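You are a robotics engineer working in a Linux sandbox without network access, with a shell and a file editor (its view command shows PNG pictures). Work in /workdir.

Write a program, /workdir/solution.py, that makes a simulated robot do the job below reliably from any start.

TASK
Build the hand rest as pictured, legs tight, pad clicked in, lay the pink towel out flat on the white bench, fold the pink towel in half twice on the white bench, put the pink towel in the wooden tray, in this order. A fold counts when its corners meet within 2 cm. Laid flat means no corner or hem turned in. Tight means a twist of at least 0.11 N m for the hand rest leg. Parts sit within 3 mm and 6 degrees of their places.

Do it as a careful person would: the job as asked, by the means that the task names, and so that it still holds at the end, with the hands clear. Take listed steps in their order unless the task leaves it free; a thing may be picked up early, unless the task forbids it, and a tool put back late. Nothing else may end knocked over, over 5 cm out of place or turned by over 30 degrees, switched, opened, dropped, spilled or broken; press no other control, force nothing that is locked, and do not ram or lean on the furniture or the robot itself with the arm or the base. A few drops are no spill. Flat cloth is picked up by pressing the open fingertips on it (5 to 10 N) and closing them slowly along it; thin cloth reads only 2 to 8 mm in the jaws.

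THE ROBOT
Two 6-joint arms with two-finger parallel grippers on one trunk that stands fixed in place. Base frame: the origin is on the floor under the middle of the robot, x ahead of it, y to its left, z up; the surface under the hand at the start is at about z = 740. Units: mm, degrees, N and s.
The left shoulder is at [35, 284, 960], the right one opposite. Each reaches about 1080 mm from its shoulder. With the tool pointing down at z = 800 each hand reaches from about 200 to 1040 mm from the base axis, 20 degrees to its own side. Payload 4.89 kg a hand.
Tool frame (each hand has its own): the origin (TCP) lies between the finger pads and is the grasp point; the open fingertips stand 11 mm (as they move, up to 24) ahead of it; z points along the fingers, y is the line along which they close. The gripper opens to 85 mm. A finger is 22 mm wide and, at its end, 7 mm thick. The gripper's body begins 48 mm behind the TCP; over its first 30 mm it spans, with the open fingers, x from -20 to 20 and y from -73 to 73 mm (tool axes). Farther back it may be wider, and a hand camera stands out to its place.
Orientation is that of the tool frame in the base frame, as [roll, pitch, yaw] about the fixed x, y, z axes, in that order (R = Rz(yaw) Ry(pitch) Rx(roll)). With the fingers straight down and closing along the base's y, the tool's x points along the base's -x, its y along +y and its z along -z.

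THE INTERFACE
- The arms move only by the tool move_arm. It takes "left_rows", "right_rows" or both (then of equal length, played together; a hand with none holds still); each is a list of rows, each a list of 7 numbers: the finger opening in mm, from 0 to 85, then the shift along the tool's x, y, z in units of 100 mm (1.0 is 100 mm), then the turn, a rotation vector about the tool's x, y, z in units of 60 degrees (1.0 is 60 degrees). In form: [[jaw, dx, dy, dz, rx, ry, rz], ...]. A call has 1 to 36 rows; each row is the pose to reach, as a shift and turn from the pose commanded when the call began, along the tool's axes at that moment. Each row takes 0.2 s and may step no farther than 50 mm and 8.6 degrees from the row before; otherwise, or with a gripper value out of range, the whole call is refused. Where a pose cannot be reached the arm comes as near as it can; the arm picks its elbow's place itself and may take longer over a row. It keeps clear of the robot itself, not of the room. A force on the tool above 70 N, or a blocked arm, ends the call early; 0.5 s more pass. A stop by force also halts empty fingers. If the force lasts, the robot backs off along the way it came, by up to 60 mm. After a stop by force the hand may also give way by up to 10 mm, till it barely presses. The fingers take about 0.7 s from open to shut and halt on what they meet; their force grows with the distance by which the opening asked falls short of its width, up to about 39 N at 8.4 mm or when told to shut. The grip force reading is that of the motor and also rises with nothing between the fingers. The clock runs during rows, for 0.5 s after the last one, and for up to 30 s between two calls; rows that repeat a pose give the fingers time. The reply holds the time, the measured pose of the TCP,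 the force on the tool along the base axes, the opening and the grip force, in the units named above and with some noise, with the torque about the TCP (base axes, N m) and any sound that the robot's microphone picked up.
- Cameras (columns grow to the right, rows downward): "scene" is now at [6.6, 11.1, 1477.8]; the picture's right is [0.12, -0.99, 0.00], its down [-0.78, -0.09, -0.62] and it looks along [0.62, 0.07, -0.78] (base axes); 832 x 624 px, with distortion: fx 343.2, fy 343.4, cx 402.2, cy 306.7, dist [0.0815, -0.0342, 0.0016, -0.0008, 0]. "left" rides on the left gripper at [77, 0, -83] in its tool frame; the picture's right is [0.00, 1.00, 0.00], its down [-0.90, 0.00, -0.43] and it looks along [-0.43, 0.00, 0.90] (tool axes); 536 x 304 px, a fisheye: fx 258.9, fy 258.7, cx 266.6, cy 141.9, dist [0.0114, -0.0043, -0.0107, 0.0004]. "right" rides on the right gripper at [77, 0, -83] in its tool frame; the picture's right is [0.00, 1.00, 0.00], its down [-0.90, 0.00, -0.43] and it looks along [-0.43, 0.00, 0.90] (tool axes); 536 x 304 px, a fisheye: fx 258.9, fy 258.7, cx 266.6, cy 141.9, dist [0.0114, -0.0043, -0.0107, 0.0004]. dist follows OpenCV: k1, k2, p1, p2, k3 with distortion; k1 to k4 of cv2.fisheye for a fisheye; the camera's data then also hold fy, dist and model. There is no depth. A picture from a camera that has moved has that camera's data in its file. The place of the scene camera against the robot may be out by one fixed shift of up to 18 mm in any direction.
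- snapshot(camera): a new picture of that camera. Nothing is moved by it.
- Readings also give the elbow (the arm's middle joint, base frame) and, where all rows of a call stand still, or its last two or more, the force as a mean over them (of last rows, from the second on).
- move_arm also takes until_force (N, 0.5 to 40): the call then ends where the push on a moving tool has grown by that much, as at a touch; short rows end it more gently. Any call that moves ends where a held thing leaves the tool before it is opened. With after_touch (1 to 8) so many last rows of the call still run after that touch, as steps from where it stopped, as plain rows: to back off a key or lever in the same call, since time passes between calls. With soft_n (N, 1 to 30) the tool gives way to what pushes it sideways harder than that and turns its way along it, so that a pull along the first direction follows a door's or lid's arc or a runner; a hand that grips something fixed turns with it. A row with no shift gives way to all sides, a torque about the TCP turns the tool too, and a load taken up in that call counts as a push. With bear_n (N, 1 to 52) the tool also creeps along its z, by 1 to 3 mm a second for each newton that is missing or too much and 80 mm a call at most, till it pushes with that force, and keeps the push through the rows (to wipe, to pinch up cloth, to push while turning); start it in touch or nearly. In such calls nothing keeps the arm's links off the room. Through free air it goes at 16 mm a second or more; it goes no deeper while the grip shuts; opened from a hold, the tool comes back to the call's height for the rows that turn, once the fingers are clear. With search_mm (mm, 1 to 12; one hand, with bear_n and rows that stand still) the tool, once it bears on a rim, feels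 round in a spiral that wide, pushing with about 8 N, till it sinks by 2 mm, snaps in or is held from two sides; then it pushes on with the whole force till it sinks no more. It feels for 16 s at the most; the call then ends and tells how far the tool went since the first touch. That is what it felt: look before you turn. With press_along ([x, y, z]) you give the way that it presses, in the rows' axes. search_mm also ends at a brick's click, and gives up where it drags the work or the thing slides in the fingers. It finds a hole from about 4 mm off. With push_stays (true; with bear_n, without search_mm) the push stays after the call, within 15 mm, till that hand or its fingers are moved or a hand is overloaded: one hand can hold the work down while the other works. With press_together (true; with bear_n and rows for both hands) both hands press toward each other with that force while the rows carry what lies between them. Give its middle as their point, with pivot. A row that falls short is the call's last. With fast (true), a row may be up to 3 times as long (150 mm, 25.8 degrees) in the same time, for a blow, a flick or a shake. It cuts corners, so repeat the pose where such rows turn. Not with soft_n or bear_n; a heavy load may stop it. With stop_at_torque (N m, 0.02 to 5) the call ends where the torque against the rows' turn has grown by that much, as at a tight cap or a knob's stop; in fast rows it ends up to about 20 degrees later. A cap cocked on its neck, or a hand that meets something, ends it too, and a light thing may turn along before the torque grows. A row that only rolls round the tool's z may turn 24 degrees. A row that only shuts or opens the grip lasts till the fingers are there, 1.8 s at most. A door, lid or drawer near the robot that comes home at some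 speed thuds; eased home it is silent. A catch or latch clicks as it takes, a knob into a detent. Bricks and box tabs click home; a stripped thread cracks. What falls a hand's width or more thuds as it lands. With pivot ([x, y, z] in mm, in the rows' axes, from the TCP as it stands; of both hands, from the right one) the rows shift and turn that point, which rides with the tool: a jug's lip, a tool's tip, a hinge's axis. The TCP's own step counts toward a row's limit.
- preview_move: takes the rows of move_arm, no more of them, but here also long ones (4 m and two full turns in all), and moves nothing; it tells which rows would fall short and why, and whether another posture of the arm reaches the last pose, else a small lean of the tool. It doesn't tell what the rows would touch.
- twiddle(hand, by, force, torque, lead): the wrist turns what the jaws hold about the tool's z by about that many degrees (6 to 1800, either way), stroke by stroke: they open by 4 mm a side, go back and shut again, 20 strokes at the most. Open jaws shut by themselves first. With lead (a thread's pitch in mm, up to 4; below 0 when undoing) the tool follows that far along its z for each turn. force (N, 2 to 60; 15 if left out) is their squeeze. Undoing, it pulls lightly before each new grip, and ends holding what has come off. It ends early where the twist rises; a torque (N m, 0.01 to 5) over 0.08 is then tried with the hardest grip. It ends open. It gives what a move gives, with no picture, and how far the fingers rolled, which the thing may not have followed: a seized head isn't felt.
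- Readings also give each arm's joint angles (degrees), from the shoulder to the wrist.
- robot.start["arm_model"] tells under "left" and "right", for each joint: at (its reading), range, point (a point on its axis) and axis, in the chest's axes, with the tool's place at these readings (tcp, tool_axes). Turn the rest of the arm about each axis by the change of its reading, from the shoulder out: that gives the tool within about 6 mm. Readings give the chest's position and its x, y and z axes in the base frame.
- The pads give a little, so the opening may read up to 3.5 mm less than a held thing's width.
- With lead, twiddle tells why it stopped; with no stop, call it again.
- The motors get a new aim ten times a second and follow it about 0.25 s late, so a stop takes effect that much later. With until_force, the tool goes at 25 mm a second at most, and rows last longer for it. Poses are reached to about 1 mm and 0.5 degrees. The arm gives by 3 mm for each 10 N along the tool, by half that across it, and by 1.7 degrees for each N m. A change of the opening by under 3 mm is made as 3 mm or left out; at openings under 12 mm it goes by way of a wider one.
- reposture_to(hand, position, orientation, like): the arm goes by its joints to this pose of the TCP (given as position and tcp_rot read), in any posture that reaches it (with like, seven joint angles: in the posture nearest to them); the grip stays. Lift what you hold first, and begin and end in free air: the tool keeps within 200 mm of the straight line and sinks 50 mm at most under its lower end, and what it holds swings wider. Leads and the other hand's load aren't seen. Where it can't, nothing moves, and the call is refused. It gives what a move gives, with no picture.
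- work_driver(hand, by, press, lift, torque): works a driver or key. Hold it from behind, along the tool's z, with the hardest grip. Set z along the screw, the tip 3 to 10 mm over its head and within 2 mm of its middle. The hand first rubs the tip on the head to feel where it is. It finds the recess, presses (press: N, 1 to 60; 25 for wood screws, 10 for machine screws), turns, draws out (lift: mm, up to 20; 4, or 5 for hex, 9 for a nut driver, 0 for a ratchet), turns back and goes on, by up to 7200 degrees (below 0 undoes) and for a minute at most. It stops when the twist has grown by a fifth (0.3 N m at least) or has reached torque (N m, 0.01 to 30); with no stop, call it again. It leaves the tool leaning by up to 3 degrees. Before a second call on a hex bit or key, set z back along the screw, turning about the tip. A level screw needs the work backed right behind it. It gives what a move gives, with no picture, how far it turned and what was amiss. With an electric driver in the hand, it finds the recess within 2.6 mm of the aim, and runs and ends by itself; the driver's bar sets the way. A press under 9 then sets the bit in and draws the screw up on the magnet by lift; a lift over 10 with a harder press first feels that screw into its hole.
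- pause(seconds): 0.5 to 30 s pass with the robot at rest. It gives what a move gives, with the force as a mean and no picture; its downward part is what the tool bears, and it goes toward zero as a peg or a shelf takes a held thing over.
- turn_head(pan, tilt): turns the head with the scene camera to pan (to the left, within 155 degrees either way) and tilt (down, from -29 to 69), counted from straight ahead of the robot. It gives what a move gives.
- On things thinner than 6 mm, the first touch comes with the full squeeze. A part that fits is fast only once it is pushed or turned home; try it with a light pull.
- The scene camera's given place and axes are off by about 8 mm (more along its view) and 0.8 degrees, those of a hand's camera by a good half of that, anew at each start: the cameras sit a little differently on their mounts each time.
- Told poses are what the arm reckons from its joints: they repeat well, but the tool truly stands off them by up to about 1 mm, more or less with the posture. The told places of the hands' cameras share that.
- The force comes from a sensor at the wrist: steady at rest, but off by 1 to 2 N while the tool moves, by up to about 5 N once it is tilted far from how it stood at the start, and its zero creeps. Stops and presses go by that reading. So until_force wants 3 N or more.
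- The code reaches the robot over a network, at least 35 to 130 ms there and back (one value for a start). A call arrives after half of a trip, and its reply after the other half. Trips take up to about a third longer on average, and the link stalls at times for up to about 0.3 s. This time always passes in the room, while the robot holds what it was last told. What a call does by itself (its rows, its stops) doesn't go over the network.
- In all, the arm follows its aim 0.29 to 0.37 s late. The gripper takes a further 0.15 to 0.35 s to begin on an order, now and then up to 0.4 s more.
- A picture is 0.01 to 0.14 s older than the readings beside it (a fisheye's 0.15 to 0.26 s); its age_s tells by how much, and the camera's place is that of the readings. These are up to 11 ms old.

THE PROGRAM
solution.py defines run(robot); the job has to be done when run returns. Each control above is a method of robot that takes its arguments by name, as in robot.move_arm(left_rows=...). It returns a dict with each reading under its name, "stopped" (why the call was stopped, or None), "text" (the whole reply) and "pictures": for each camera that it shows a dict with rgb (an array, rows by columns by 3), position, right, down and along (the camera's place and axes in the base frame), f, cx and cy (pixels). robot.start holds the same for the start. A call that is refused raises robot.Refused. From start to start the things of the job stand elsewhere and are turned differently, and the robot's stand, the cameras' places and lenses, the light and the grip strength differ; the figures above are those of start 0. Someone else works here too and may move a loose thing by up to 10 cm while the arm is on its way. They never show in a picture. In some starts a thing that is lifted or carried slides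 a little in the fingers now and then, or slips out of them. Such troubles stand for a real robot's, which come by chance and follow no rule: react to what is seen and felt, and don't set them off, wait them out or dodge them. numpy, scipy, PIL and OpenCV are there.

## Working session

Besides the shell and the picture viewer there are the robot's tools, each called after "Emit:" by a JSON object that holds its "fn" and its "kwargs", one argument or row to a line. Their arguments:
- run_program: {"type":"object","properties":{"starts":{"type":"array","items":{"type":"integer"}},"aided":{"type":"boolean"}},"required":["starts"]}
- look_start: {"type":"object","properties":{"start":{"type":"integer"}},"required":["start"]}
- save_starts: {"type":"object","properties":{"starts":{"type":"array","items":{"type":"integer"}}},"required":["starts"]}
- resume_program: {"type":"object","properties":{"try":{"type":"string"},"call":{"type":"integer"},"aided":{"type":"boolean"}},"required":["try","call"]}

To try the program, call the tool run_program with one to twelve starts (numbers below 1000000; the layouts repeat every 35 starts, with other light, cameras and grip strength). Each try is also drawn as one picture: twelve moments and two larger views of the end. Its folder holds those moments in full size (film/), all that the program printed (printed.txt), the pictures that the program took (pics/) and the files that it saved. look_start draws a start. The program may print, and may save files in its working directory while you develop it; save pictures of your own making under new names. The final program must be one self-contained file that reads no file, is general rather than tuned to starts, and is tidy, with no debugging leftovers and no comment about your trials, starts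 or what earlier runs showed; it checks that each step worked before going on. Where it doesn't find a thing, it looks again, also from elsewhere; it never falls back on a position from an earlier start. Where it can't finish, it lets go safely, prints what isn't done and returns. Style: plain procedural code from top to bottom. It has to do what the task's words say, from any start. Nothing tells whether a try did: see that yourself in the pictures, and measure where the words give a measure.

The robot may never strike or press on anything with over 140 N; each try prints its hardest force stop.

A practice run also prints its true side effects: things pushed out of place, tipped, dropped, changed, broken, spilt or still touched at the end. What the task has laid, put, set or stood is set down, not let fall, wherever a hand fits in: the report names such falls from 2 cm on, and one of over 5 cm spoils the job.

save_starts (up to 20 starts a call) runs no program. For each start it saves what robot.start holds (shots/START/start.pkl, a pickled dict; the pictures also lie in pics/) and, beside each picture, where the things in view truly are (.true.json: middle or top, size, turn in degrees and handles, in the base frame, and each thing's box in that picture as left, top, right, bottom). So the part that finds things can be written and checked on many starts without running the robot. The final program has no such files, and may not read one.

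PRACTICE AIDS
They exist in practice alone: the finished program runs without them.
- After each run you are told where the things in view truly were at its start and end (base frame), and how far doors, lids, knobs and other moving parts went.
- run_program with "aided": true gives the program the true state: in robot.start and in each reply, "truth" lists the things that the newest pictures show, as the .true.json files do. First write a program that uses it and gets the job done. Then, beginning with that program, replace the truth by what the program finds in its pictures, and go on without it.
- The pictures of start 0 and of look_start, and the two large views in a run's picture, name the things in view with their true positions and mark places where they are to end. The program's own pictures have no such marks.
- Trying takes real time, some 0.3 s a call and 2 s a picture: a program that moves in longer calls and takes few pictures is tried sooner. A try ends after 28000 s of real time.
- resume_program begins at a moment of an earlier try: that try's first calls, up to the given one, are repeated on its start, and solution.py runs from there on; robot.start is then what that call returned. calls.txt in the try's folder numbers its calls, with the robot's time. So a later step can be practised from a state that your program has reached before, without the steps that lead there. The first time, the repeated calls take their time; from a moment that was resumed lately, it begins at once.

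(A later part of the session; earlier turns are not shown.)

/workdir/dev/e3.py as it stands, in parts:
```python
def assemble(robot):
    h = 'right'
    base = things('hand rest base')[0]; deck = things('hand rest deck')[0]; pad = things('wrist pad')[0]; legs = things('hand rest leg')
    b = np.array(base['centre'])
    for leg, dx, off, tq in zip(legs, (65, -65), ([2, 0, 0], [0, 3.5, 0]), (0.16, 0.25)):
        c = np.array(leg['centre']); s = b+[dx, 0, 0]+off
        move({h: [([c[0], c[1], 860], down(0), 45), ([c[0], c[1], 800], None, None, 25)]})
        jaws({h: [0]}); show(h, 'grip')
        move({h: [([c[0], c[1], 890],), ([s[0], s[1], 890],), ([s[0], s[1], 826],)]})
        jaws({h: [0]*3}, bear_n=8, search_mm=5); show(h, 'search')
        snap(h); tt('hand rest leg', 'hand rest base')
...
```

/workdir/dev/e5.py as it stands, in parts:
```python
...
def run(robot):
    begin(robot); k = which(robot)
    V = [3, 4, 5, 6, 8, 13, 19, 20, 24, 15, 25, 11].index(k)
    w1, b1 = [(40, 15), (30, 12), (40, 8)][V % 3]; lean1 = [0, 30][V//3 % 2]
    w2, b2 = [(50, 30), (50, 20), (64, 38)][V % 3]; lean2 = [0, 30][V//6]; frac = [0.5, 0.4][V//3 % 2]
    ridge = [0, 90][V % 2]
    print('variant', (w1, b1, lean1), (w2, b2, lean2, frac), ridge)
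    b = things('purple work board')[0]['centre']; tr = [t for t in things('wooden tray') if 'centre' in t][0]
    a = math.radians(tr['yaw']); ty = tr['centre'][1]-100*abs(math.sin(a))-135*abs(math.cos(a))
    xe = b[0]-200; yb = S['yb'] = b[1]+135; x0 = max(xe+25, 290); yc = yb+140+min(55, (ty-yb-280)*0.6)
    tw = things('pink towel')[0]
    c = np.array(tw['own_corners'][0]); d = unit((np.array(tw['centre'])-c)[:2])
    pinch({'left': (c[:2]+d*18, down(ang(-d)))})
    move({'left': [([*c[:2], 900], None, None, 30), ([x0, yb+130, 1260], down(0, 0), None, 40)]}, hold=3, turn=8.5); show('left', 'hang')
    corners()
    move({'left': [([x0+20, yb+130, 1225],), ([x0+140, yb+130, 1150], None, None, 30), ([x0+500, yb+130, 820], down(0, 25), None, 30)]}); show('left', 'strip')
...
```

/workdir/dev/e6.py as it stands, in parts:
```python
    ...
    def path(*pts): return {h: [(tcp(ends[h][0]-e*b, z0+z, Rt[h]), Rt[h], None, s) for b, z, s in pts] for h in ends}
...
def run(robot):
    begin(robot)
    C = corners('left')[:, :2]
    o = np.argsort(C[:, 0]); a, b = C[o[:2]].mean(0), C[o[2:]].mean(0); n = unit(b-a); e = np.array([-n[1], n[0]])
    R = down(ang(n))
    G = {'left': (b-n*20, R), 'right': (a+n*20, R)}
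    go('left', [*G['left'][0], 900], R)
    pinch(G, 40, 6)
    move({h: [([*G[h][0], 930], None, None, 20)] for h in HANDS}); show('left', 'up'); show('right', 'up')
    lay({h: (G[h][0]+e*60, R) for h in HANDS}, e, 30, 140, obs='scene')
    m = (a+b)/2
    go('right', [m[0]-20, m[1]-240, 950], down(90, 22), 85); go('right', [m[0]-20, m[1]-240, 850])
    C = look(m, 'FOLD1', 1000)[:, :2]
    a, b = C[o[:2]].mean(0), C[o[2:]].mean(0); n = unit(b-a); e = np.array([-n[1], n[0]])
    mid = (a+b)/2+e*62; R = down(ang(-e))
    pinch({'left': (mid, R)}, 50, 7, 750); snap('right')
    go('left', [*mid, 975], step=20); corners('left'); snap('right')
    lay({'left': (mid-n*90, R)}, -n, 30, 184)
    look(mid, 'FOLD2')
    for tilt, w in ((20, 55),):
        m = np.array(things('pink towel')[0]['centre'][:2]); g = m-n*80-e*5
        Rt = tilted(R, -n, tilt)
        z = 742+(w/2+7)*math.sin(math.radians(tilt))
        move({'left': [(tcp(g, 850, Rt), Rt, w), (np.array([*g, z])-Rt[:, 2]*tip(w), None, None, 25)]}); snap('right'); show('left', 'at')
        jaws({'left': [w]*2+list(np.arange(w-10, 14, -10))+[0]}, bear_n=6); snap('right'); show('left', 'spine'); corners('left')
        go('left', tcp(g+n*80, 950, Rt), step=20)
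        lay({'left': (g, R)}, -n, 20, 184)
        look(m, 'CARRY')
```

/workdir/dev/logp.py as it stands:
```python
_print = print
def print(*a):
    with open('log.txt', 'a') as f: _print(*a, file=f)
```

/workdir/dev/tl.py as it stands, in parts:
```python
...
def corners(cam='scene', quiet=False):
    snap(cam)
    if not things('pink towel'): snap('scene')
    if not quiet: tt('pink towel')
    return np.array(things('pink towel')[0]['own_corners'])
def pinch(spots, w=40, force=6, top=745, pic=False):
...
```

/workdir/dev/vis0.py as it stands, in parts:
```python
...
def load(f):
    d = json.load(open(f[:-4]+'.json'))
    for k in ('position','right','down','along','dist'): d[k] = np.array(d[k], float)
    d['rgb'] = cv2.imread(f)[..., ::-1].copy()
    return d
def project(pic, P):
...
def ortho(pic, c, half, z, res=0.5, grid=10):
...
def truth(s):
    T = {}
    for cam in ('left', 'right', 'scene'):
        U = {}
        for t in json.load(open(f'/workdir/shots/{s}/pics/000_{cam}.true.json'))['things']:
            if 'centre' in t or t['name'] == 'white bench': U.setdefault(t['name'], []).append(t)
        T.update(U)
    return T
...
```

View /workdir/w/a.png

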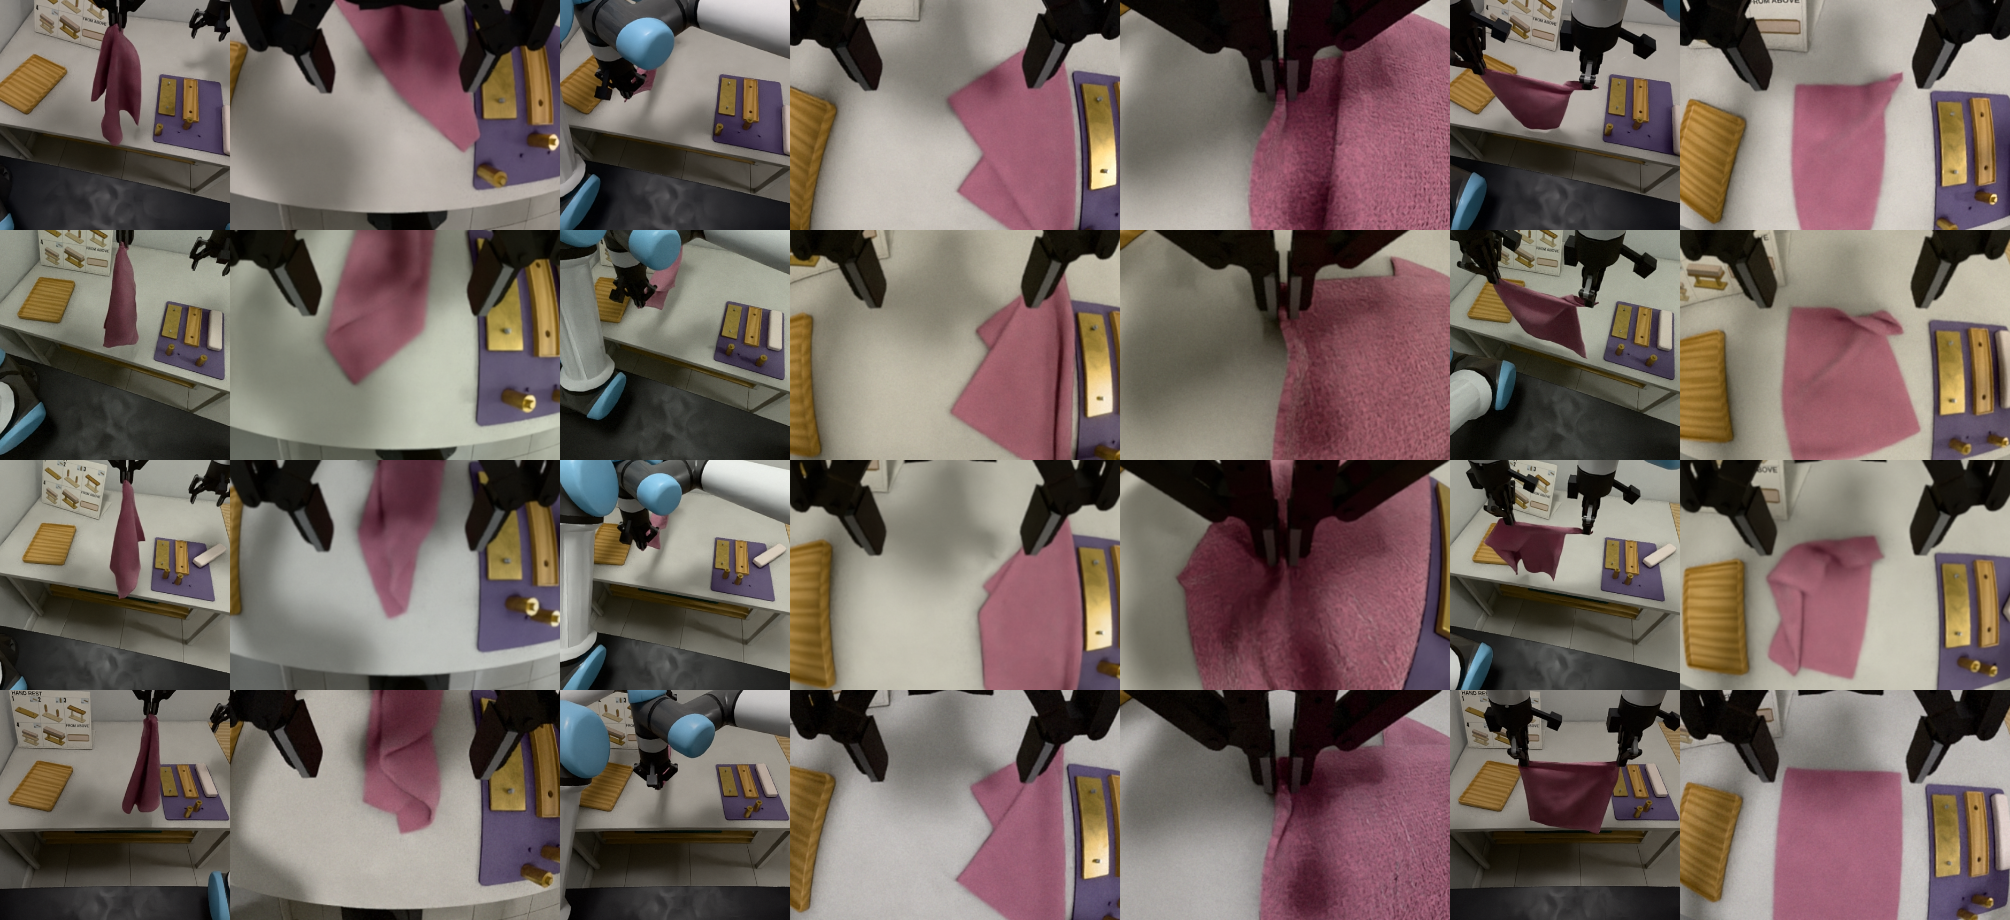

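```bash
cd /workdir; cat > /tmp/c.py <<'E'
import sys; sys.path.insert(0,'dev')
from vis0 import *
np.set_printoptions(precision=2,suppress=True,linewidth=200)
ims=[]; st={}
for s in range(35):
    T=truth(s); tw=T['pink towel'][0]
    b=np.array(T['purple work board'][0]['centre'])
    pic=load(f'shots/{s}/pics/000_left.png')
    im=ortho(pic,tw['centre'],150,744,1.2,0)
    for i,c in enumerate(tw['own_corners']):
        cv2.putText(im,str(i),(int((tw['centre'][1]+150-c[1])/1.2)-4,int((tw['centre'][0]+150-c[0])/1.2)+4),0,0.4,(255,0,0))
    ims.append(im)
    for cam in ('scene','left','right'):
        pic=load(f'shots/{s}/pics/000_{cam}.png')
        def col(p):
            uv=project(pic,np.array([p],float))[0]; u,v=int(uv[0]),int(uv[1])
            if not(3<u<pic['rgb'].shape[1]-3 and 3<v<pic['rgb'].shape[0]-3): return None
            if cam!='scene' and v>175: return None
            return pic['rgb'][v-2:v+3,u-2:u+3].reshape(-1,3).mean(0)
        w=col([b[0]-150,b[1]+165,740])
        if w is None or w.min()<70: continue
        st.setdefault('white',[]).append([np.log(w[0]/w[1]),np.log(w[2]/w[1]),w[1]])
        for n,p in (('pink',tw['centre']),('purple',b+[160,45,0]),('tray',T['wooden tray'][0]['centre']),('pad',np.array(T['wrist pad'][0]['centre'])+[0,0,16]),('deck',T['hand rest deck'][0]['centre']),('base',T['hand rest base'][0]['centre'])):
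            c=col(p)
            if c is not None and c.max()>45: c=(c+1)/w; st.setdefault(n,[]).append([np.log(c[0]/c[1]),np.log(c[2]/c[1]),c[1]])
for n,v in st.items(): print(n,len(v),np.percentile(v,[0,5,50,95,100],axis=0).T.round(2).tolist())
cv2.imwrite('w/a.png',np.vstack([np.hstack(ims[i*7:i*7+7]) for i in range(5)]))
E
python3 /tmp/c.py
```

```text
white 42 [[-0.04, -0.03, 0.03, 0.08, 0.11], [-0.14, -0.13, -0.08, -0.01, 0.05], [159.96, 166.3, 198.06, 229.19, 240.4]]
pink 42 [[0.33, 0.36, 0.46, 0.72, 0.95], [0.14, 0.15, 0.18, 0.32, 0.37], [0.14, 0.22, 0.44, 0.58, 0.59]]
purple 36 [[-0.0, 0.04, 0.13, 0.17, 0.2], [-0.54, -0.27, 0.2, 0.33, 0.37], [0.34, 0.34, 0.46, 0.71, 1.0]]
tray 42 [[0.22, 0.23, 0.26, 0.29, 0.29], [-1.23, -1.05, -0.73, -0.55, -0.46], [0.4, 0.42, 0.53, 0.71, 0.75]]
pad 41 [[0.04, 0.05, 0.06, 0.07, 0.1], [-0.08, -0.03, -0.01, -0.0, 0.0], [0.51, 0.77, 0.99, 1.07, 1.08]]
deck 42 [[0.2, 0.22, 0.25, 0.28, 0.3], [-0.88, -0.76, -0.61, -0.46, -0.44], [0.46, 0.63, 0.7, 0.78, 0.82]]
base 42 [[0.14, 0.15, 0.16, 0.18, 0.18], [-1.0, -0.82, -0.68, -0.55, -0.52], [0.49, 0.54, 0.63, 0.7, 0.79]]
```

View /workdir/w/a.png

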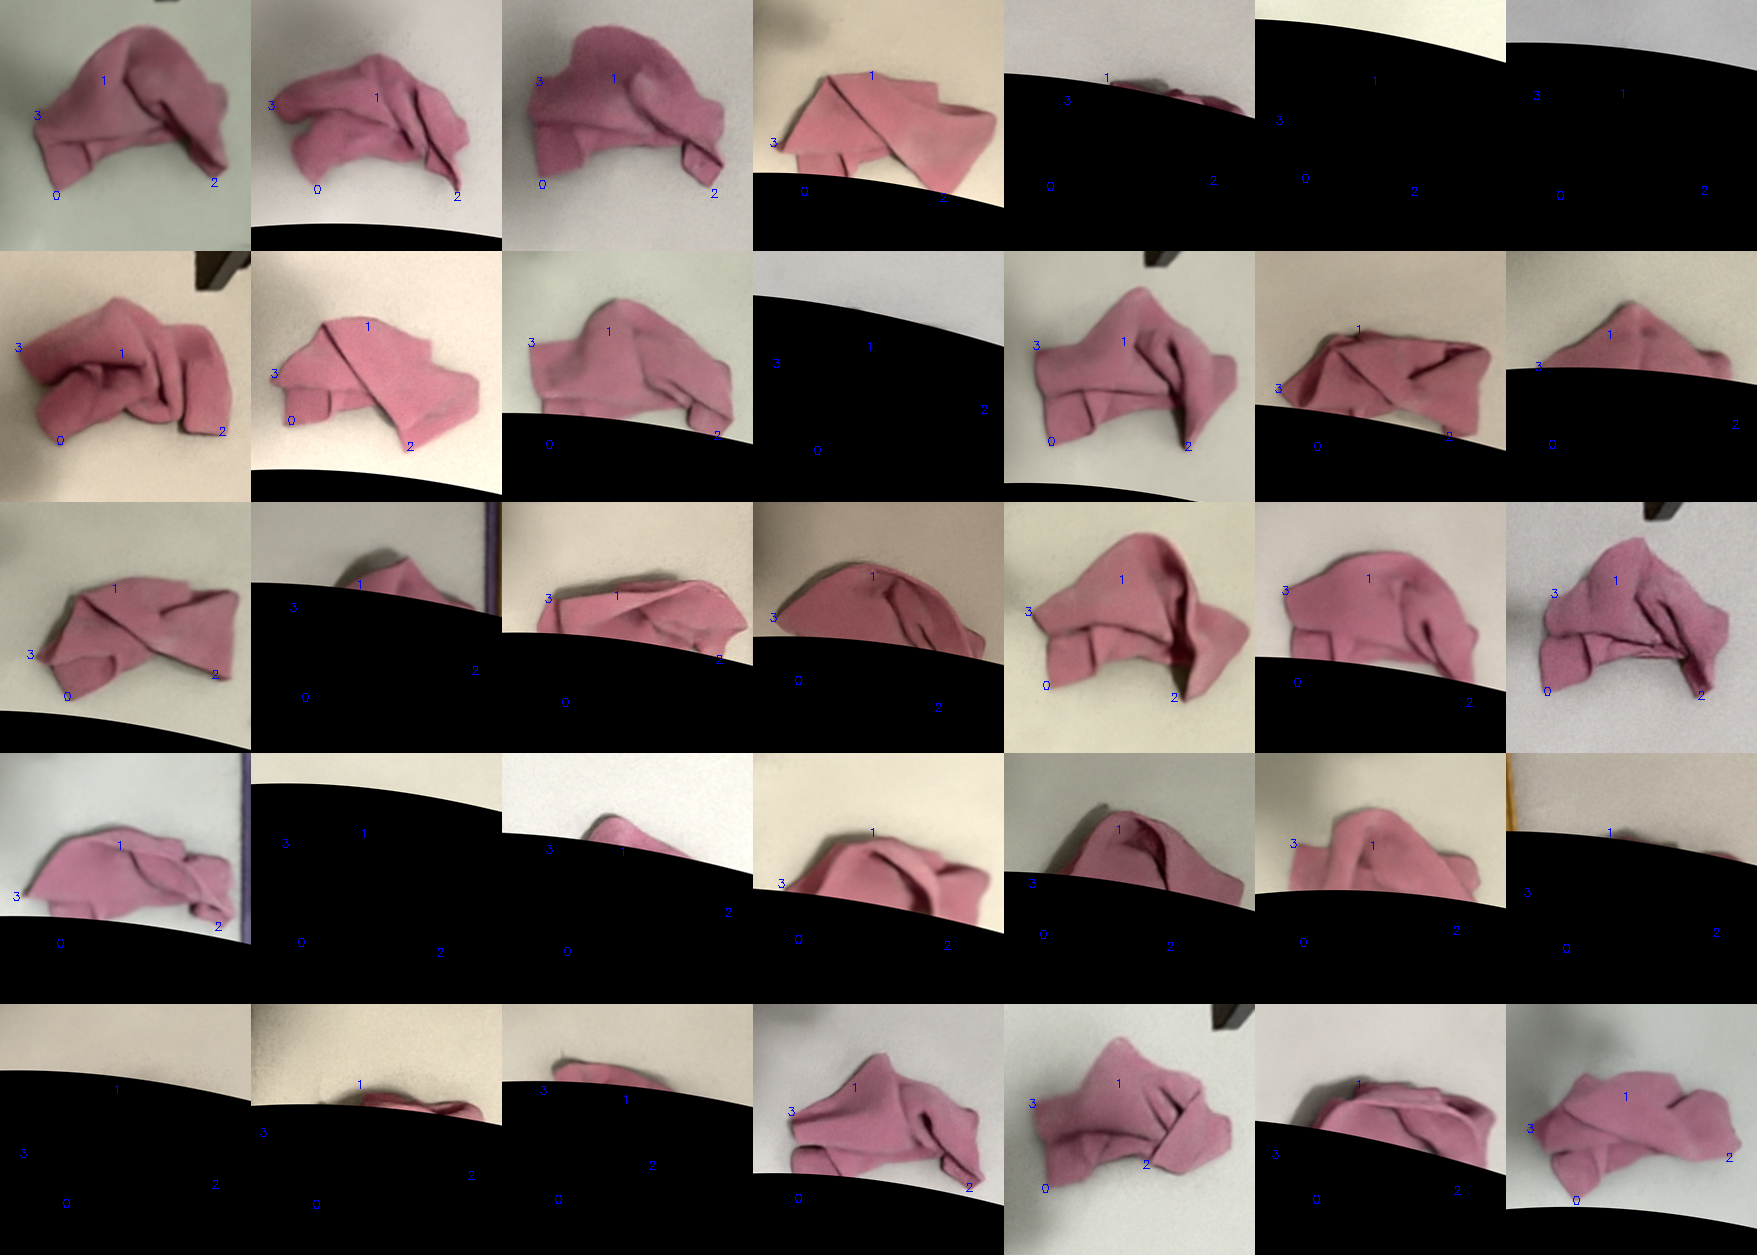

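```bash
cd /workdir; cat > /tmp/c.py <<'E'
import sys; sys.path.insert(0,'dev')
from vis0 import *
ims=[]
for s in range(35):
    T=truth(s); b=np.array(T['purple work board'][0]['centre']); xe=b[0]-200; yb=b[1]+135; x0=max(xe+20,280)
    pic=load(f'shots/{s}/pics/000_scene.png'); c=[xe+340,yb+250]; res=2.7
    im=ortho(pic,c,(360,370),740,res,0)
    def px(x,y): return (int((c[1]+370-y)/res),int((c[0]+360-x)/res))
    cv2.rectangle(im,px(x0,yb+25),px(x0+372,yb+305),(0,0,255))
    cv2.circle(im,px(x0+350,yb+285),int(73/res),(255,0,0))
    cv2.circle(im,px(x0+450,yb+90),int(73/res),(0,150,0))
    cv2.putText(im,str(s),(3,260),0,0.5,(0,255,255))
    ims.append(im)
cv2.imwrite('w/a.png',np.vstack([np.hstack(ims[i*7:i*7+7]) for i in range(5)]))
E
python3 /tmp/c.py
```

```text
(no output)
```

View /workdir/w/a.png

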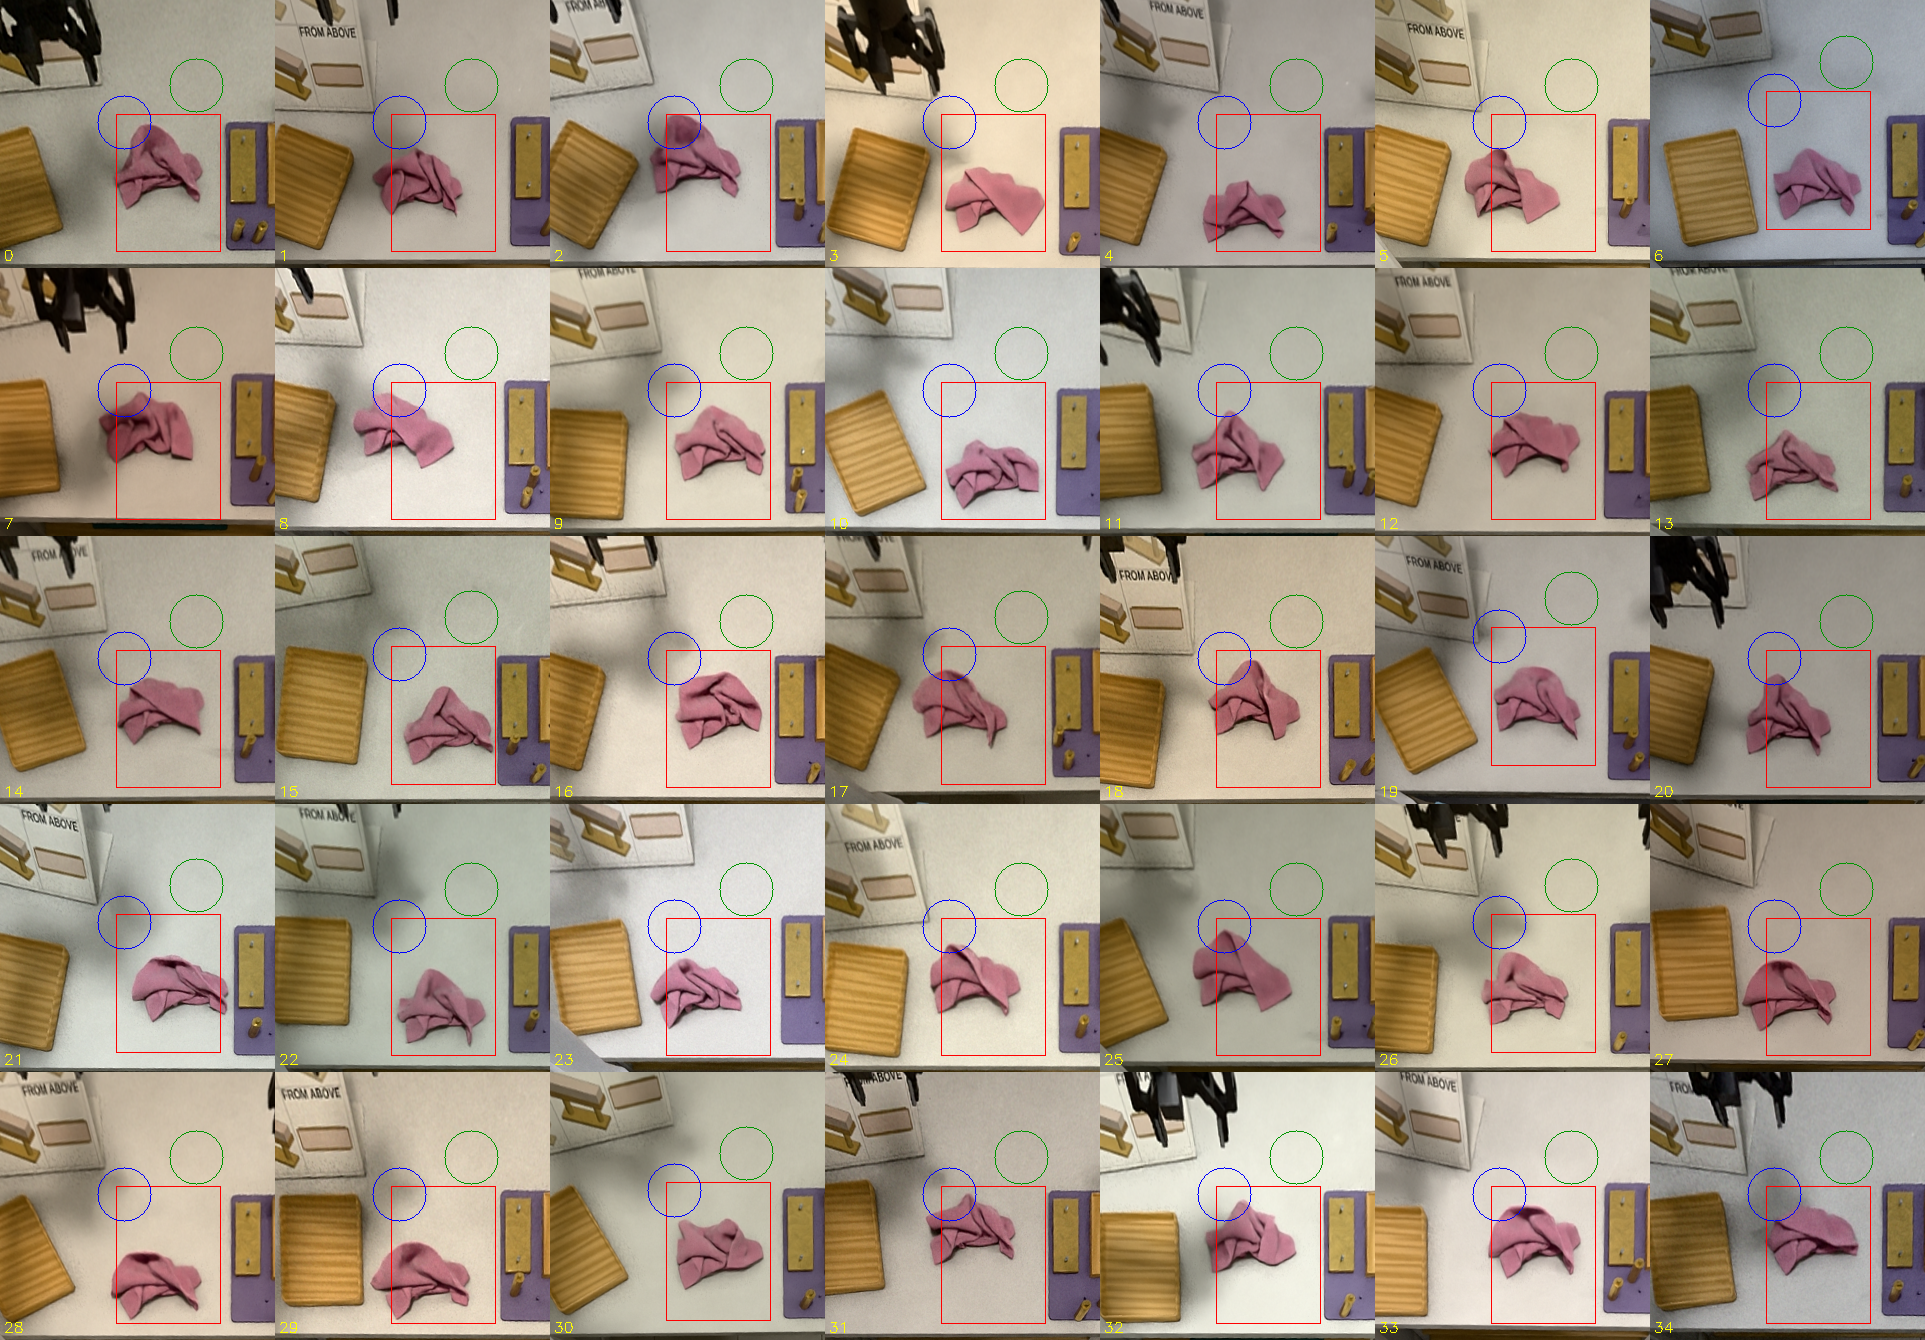

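```bash
mkdir -p /workdir/src; cd /workdir/src; cat > a_motion.py <<'E'
import math

import cv2
import numpy as np
from scipy.optimize import least_squares
from scipy.spatial.transform import Rotation

HANDS = ('left', 'right')
BENCH_Z = 740.0
BOARD_Z = 746.0
FINGERS_DOWN = np.diag([-1.0, 1.0, -1.0])

state = {}


# ---------------------------------------------------------------- geometry

def unit(v):
    return np.asarray(v, float) / np.linalg.norm(v)


def way(degrees):
    return np.array([math.cos(math.radians(degrees)), math.sin(math.radians(degrees))])


def bearing(v):
    return math.degrees(math.atan2(v[1], v[0]))


def wrap(degrees, period=360):
    return (degrees + period / 2) % period - period / 2


def distance(a, b):
    return math.hypot(a[0] - b[0], a[1] - b[1])


def pose(xy, z, yaw=0.0, pitch=0.0, roll=0.0):
    """A pose of the TCP. At zero angles the fingers point down and the camera looks ahead.

    Pitch leans the fingers the way the camera looks, roll leans them to its left.
    """
    return np.array([xy[0], xy[1], z, yaw, pitch, roll], float)


def tool_axes(p):
    return Rotation.from_euler('ZYX', [p[3], -p[4], p[5]], degrees=True).as_matrix() @ FINGERS_DOWN


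def shifted(p, by):
    return p + np.r_[by, np.zeros(6 - len(by))]


def tips_at(p, opening=0):
    """The pose that brings the middle of the fingertips, not the TCP, to p."""
    lead = math.sqrt(57 ** 2 - (opening / 2 - 5.5) ** 2) - 32.6
    return shifted(p, -lead * tool_axes(p)[:, 2])


# ---------------------------------------------------------------- motion

def reading(hand, name):
    return np.array(state['reply'][f'{hand}_{name}'], float)


def measured(hand):
    axes = Rotation.from_euler('xyz', reading(hand, 'tcp_rot'), degrees=True).as_matrix()
    yaw, nod, roll = Rotation.from_matrix(axes @ FINGERS_DOWN).as_euler('ZYX', degrees=True)
    return np.r_[reading(hand, 'position'), yaw, -nod, roll]


def aim(hand):
    return state['aim'][hand].copy()


def take_reply(reply, goals):
    """Keeps track of the commanded poses, which rows count from. A loaded arm lags behind its own."""
    state['reply'] = reply
    for hand, goal in goals.items():
        now, force = measured(hand), reading(hand, 'wrist_force')
        if np.linalg.norm(force) > 4:
            along = tool_axes(now)[:, 2]
            now = shifted(now, -0.15 * (force + along * (force @ along)))
        miss = now - goal
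        miss[3] = wrap(miss[3])
        arrived = np.linalg.norm(miss[:3]) < 1.5 and np.linalg.norm(miss[3:]) < 1
        state['aim'][hand] = goal + miss * (0.25 if arrived else 1)
    return reply


def play(tracks, **options):
    """Runs {hand: [(pose, opening), ...]} row by row; it ends early if a call is stopped."""
    for first in range(0, len(next(iter(tracks.values()))), 36):
        rows, goals = {}, {}
        for hand, track in tracks.items():
            start, part = aim(hand), track[first:first + 36]
            if np.linalg.norm(part[0][0][:3] - start[:3]) > 49 or np.linalg.norm(part[0][0][3:] - start[3:]) > 8.5:
                return state['reply']
            back = tool_axes(start).T
            rows[f'{hand}_rows'] = [
                np.r_[opening, back @ (p - start)[:3] / 100,
                      Rotation.from_matrix(back @ tool_axes(p)).as_rotvec(degrees=True) / 60].tolist()
                for p, opening in part]
            goals[hand], state['opening'][hand] = part[-1]
        if take_reply(state['robot'].move_arm(**rows, **options), goals)['stopped']:
            break
    return state['reply']


def move(paths, opening=None, step=40, hold=0, **options):
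    """Takes the hands together through {hand: [pose, ...]}; tells whether they got to the end."""
    tracks = {hand: [] for hand in paths}
    last = {hand: aim(hand) for hand in paths}
    for goals in zip(*paths.values()):
        legs = {hand: goal - last[hand] for hand, goal in zip(paths, goals)}
        count = 1 + int(max(max(np.linalg.norm(leg[:3]) / step, np.linalg.norm(leg[3:]) / 7) for leg in legs.values()))
        for hand, leg in legs.items():
            jaw = state['opening'][hand] if opening is None else opening
            tracks[hand] += [(last[hand] + leg * (i + 1) / count, jaw) for i in range(count)]
            last[hand] = last[hand] + leg
    reply = play({hand: track + track[-1:] * hold for hand, track in tracks.items()}, **options)
    return not reply['stopped'] and all(np.linalg.norm((aim(hand) - last[hand])[:3]) < 6 for hand in paths)


def fingers(hands, openings, **options):
    return play({hand: [(aim(hand), opening) for opening in openings] for hand in hands}, **options)


def travel(goals, opening=None, clear=905):
    """Goes to {hand: pose} by way of a height that clears everything on the work surface."""
    paths = {}
    for hand, goal in goals.items():
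        up, over = aim(hand), goal.copy()
        up[2], over[2] = max(up[2], clear), max(over[2], clear)
        paths[hand] = [up, over, goal]
    return move(paths, opening)


def begin(robot):
    state.update(robot=robot, reply=robot.pause(seconds=0.5))
    state['aim'] = {hand: measured(hand) for hand in HANDS}
    state['opening'] = {hand: 85 for hand in HANDS}
    state['mount'] = {camera: np.zeros(6) for camera in (*HANDS, 'scene')}
E
cat > ../dev/d1.py <<'E'
def view(hand, target, height, yaw, lean=0):
    p = pose(target[:2]-way(yaw)*height*math.tan(math.radians(lean)), BOARD_Z+height, yaw, lean-14.5)
    p = shifted(p, -tool_axes(p) @ [77, 0, -83])
    ok = travel({hand: p}, 85, 880)
    fingers([hand], [85])
    print(hand, ok, p.round(1), measured(hand).round(1), state['reply'][hand+'_joint angles'])
    return state['robot'].snapshot(camera=hand)
def run(robot):
    begin(robot)
    T = {}
    for t in robot.start['truth']:
        if 'centre' in t: T.setdefault(t['name'], []).append(t)
    B = np.array(T['purple work board'][0]['centre'][:2])
    travel({'left': pose([400, 520], 1100), 'right': pose([350, -620], 1100)})
    robot.snapshot(camera='scene')
    r = view('right', B, 430, -90)
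    for t in r['truth']:
        if 'centre' in t and t not in T.get(t['name'], []): T.setdefault(t['name'], []).append(t)
    view('right', B, 430, 90)
    view('right', np.array(T['hand rest base'][0]['centre']), 220, 90)
    view('right', np.array(T['hand rest deck'][0]['centre']), 220, 90)
    p = T['wrist pad'][0]
    view('right', np.array(p['centre']), 240, wrap(p['yaw']+90, 180))
    view('right', B+[-130, 30], 240, 0)
    view('right', np.array(T['hand rest leg'][0]['centre']), 220, 0)
    view('right', np.array(T['hand rest base'][0]['centre']), 220, 90, 20)
    travel({'right': pose([350, -620], 1100)})
    view('left', B, 400, -90, 25)
    view('left', B+[-130, 160], 280, 0)
    c = np.array(T['pink towel'][0]['centre'])
    view('left', c, 400, 0)
    r = view('left', np.array(T['wooden tray'][0]['centre']), 400, 90)
    import json; json.dump(T, open('truth.json', 'w'))
E
cat a_motion.py ../dev/logp.py ../dev/d1.py > ../solution.py
```

```text
(no output)
```

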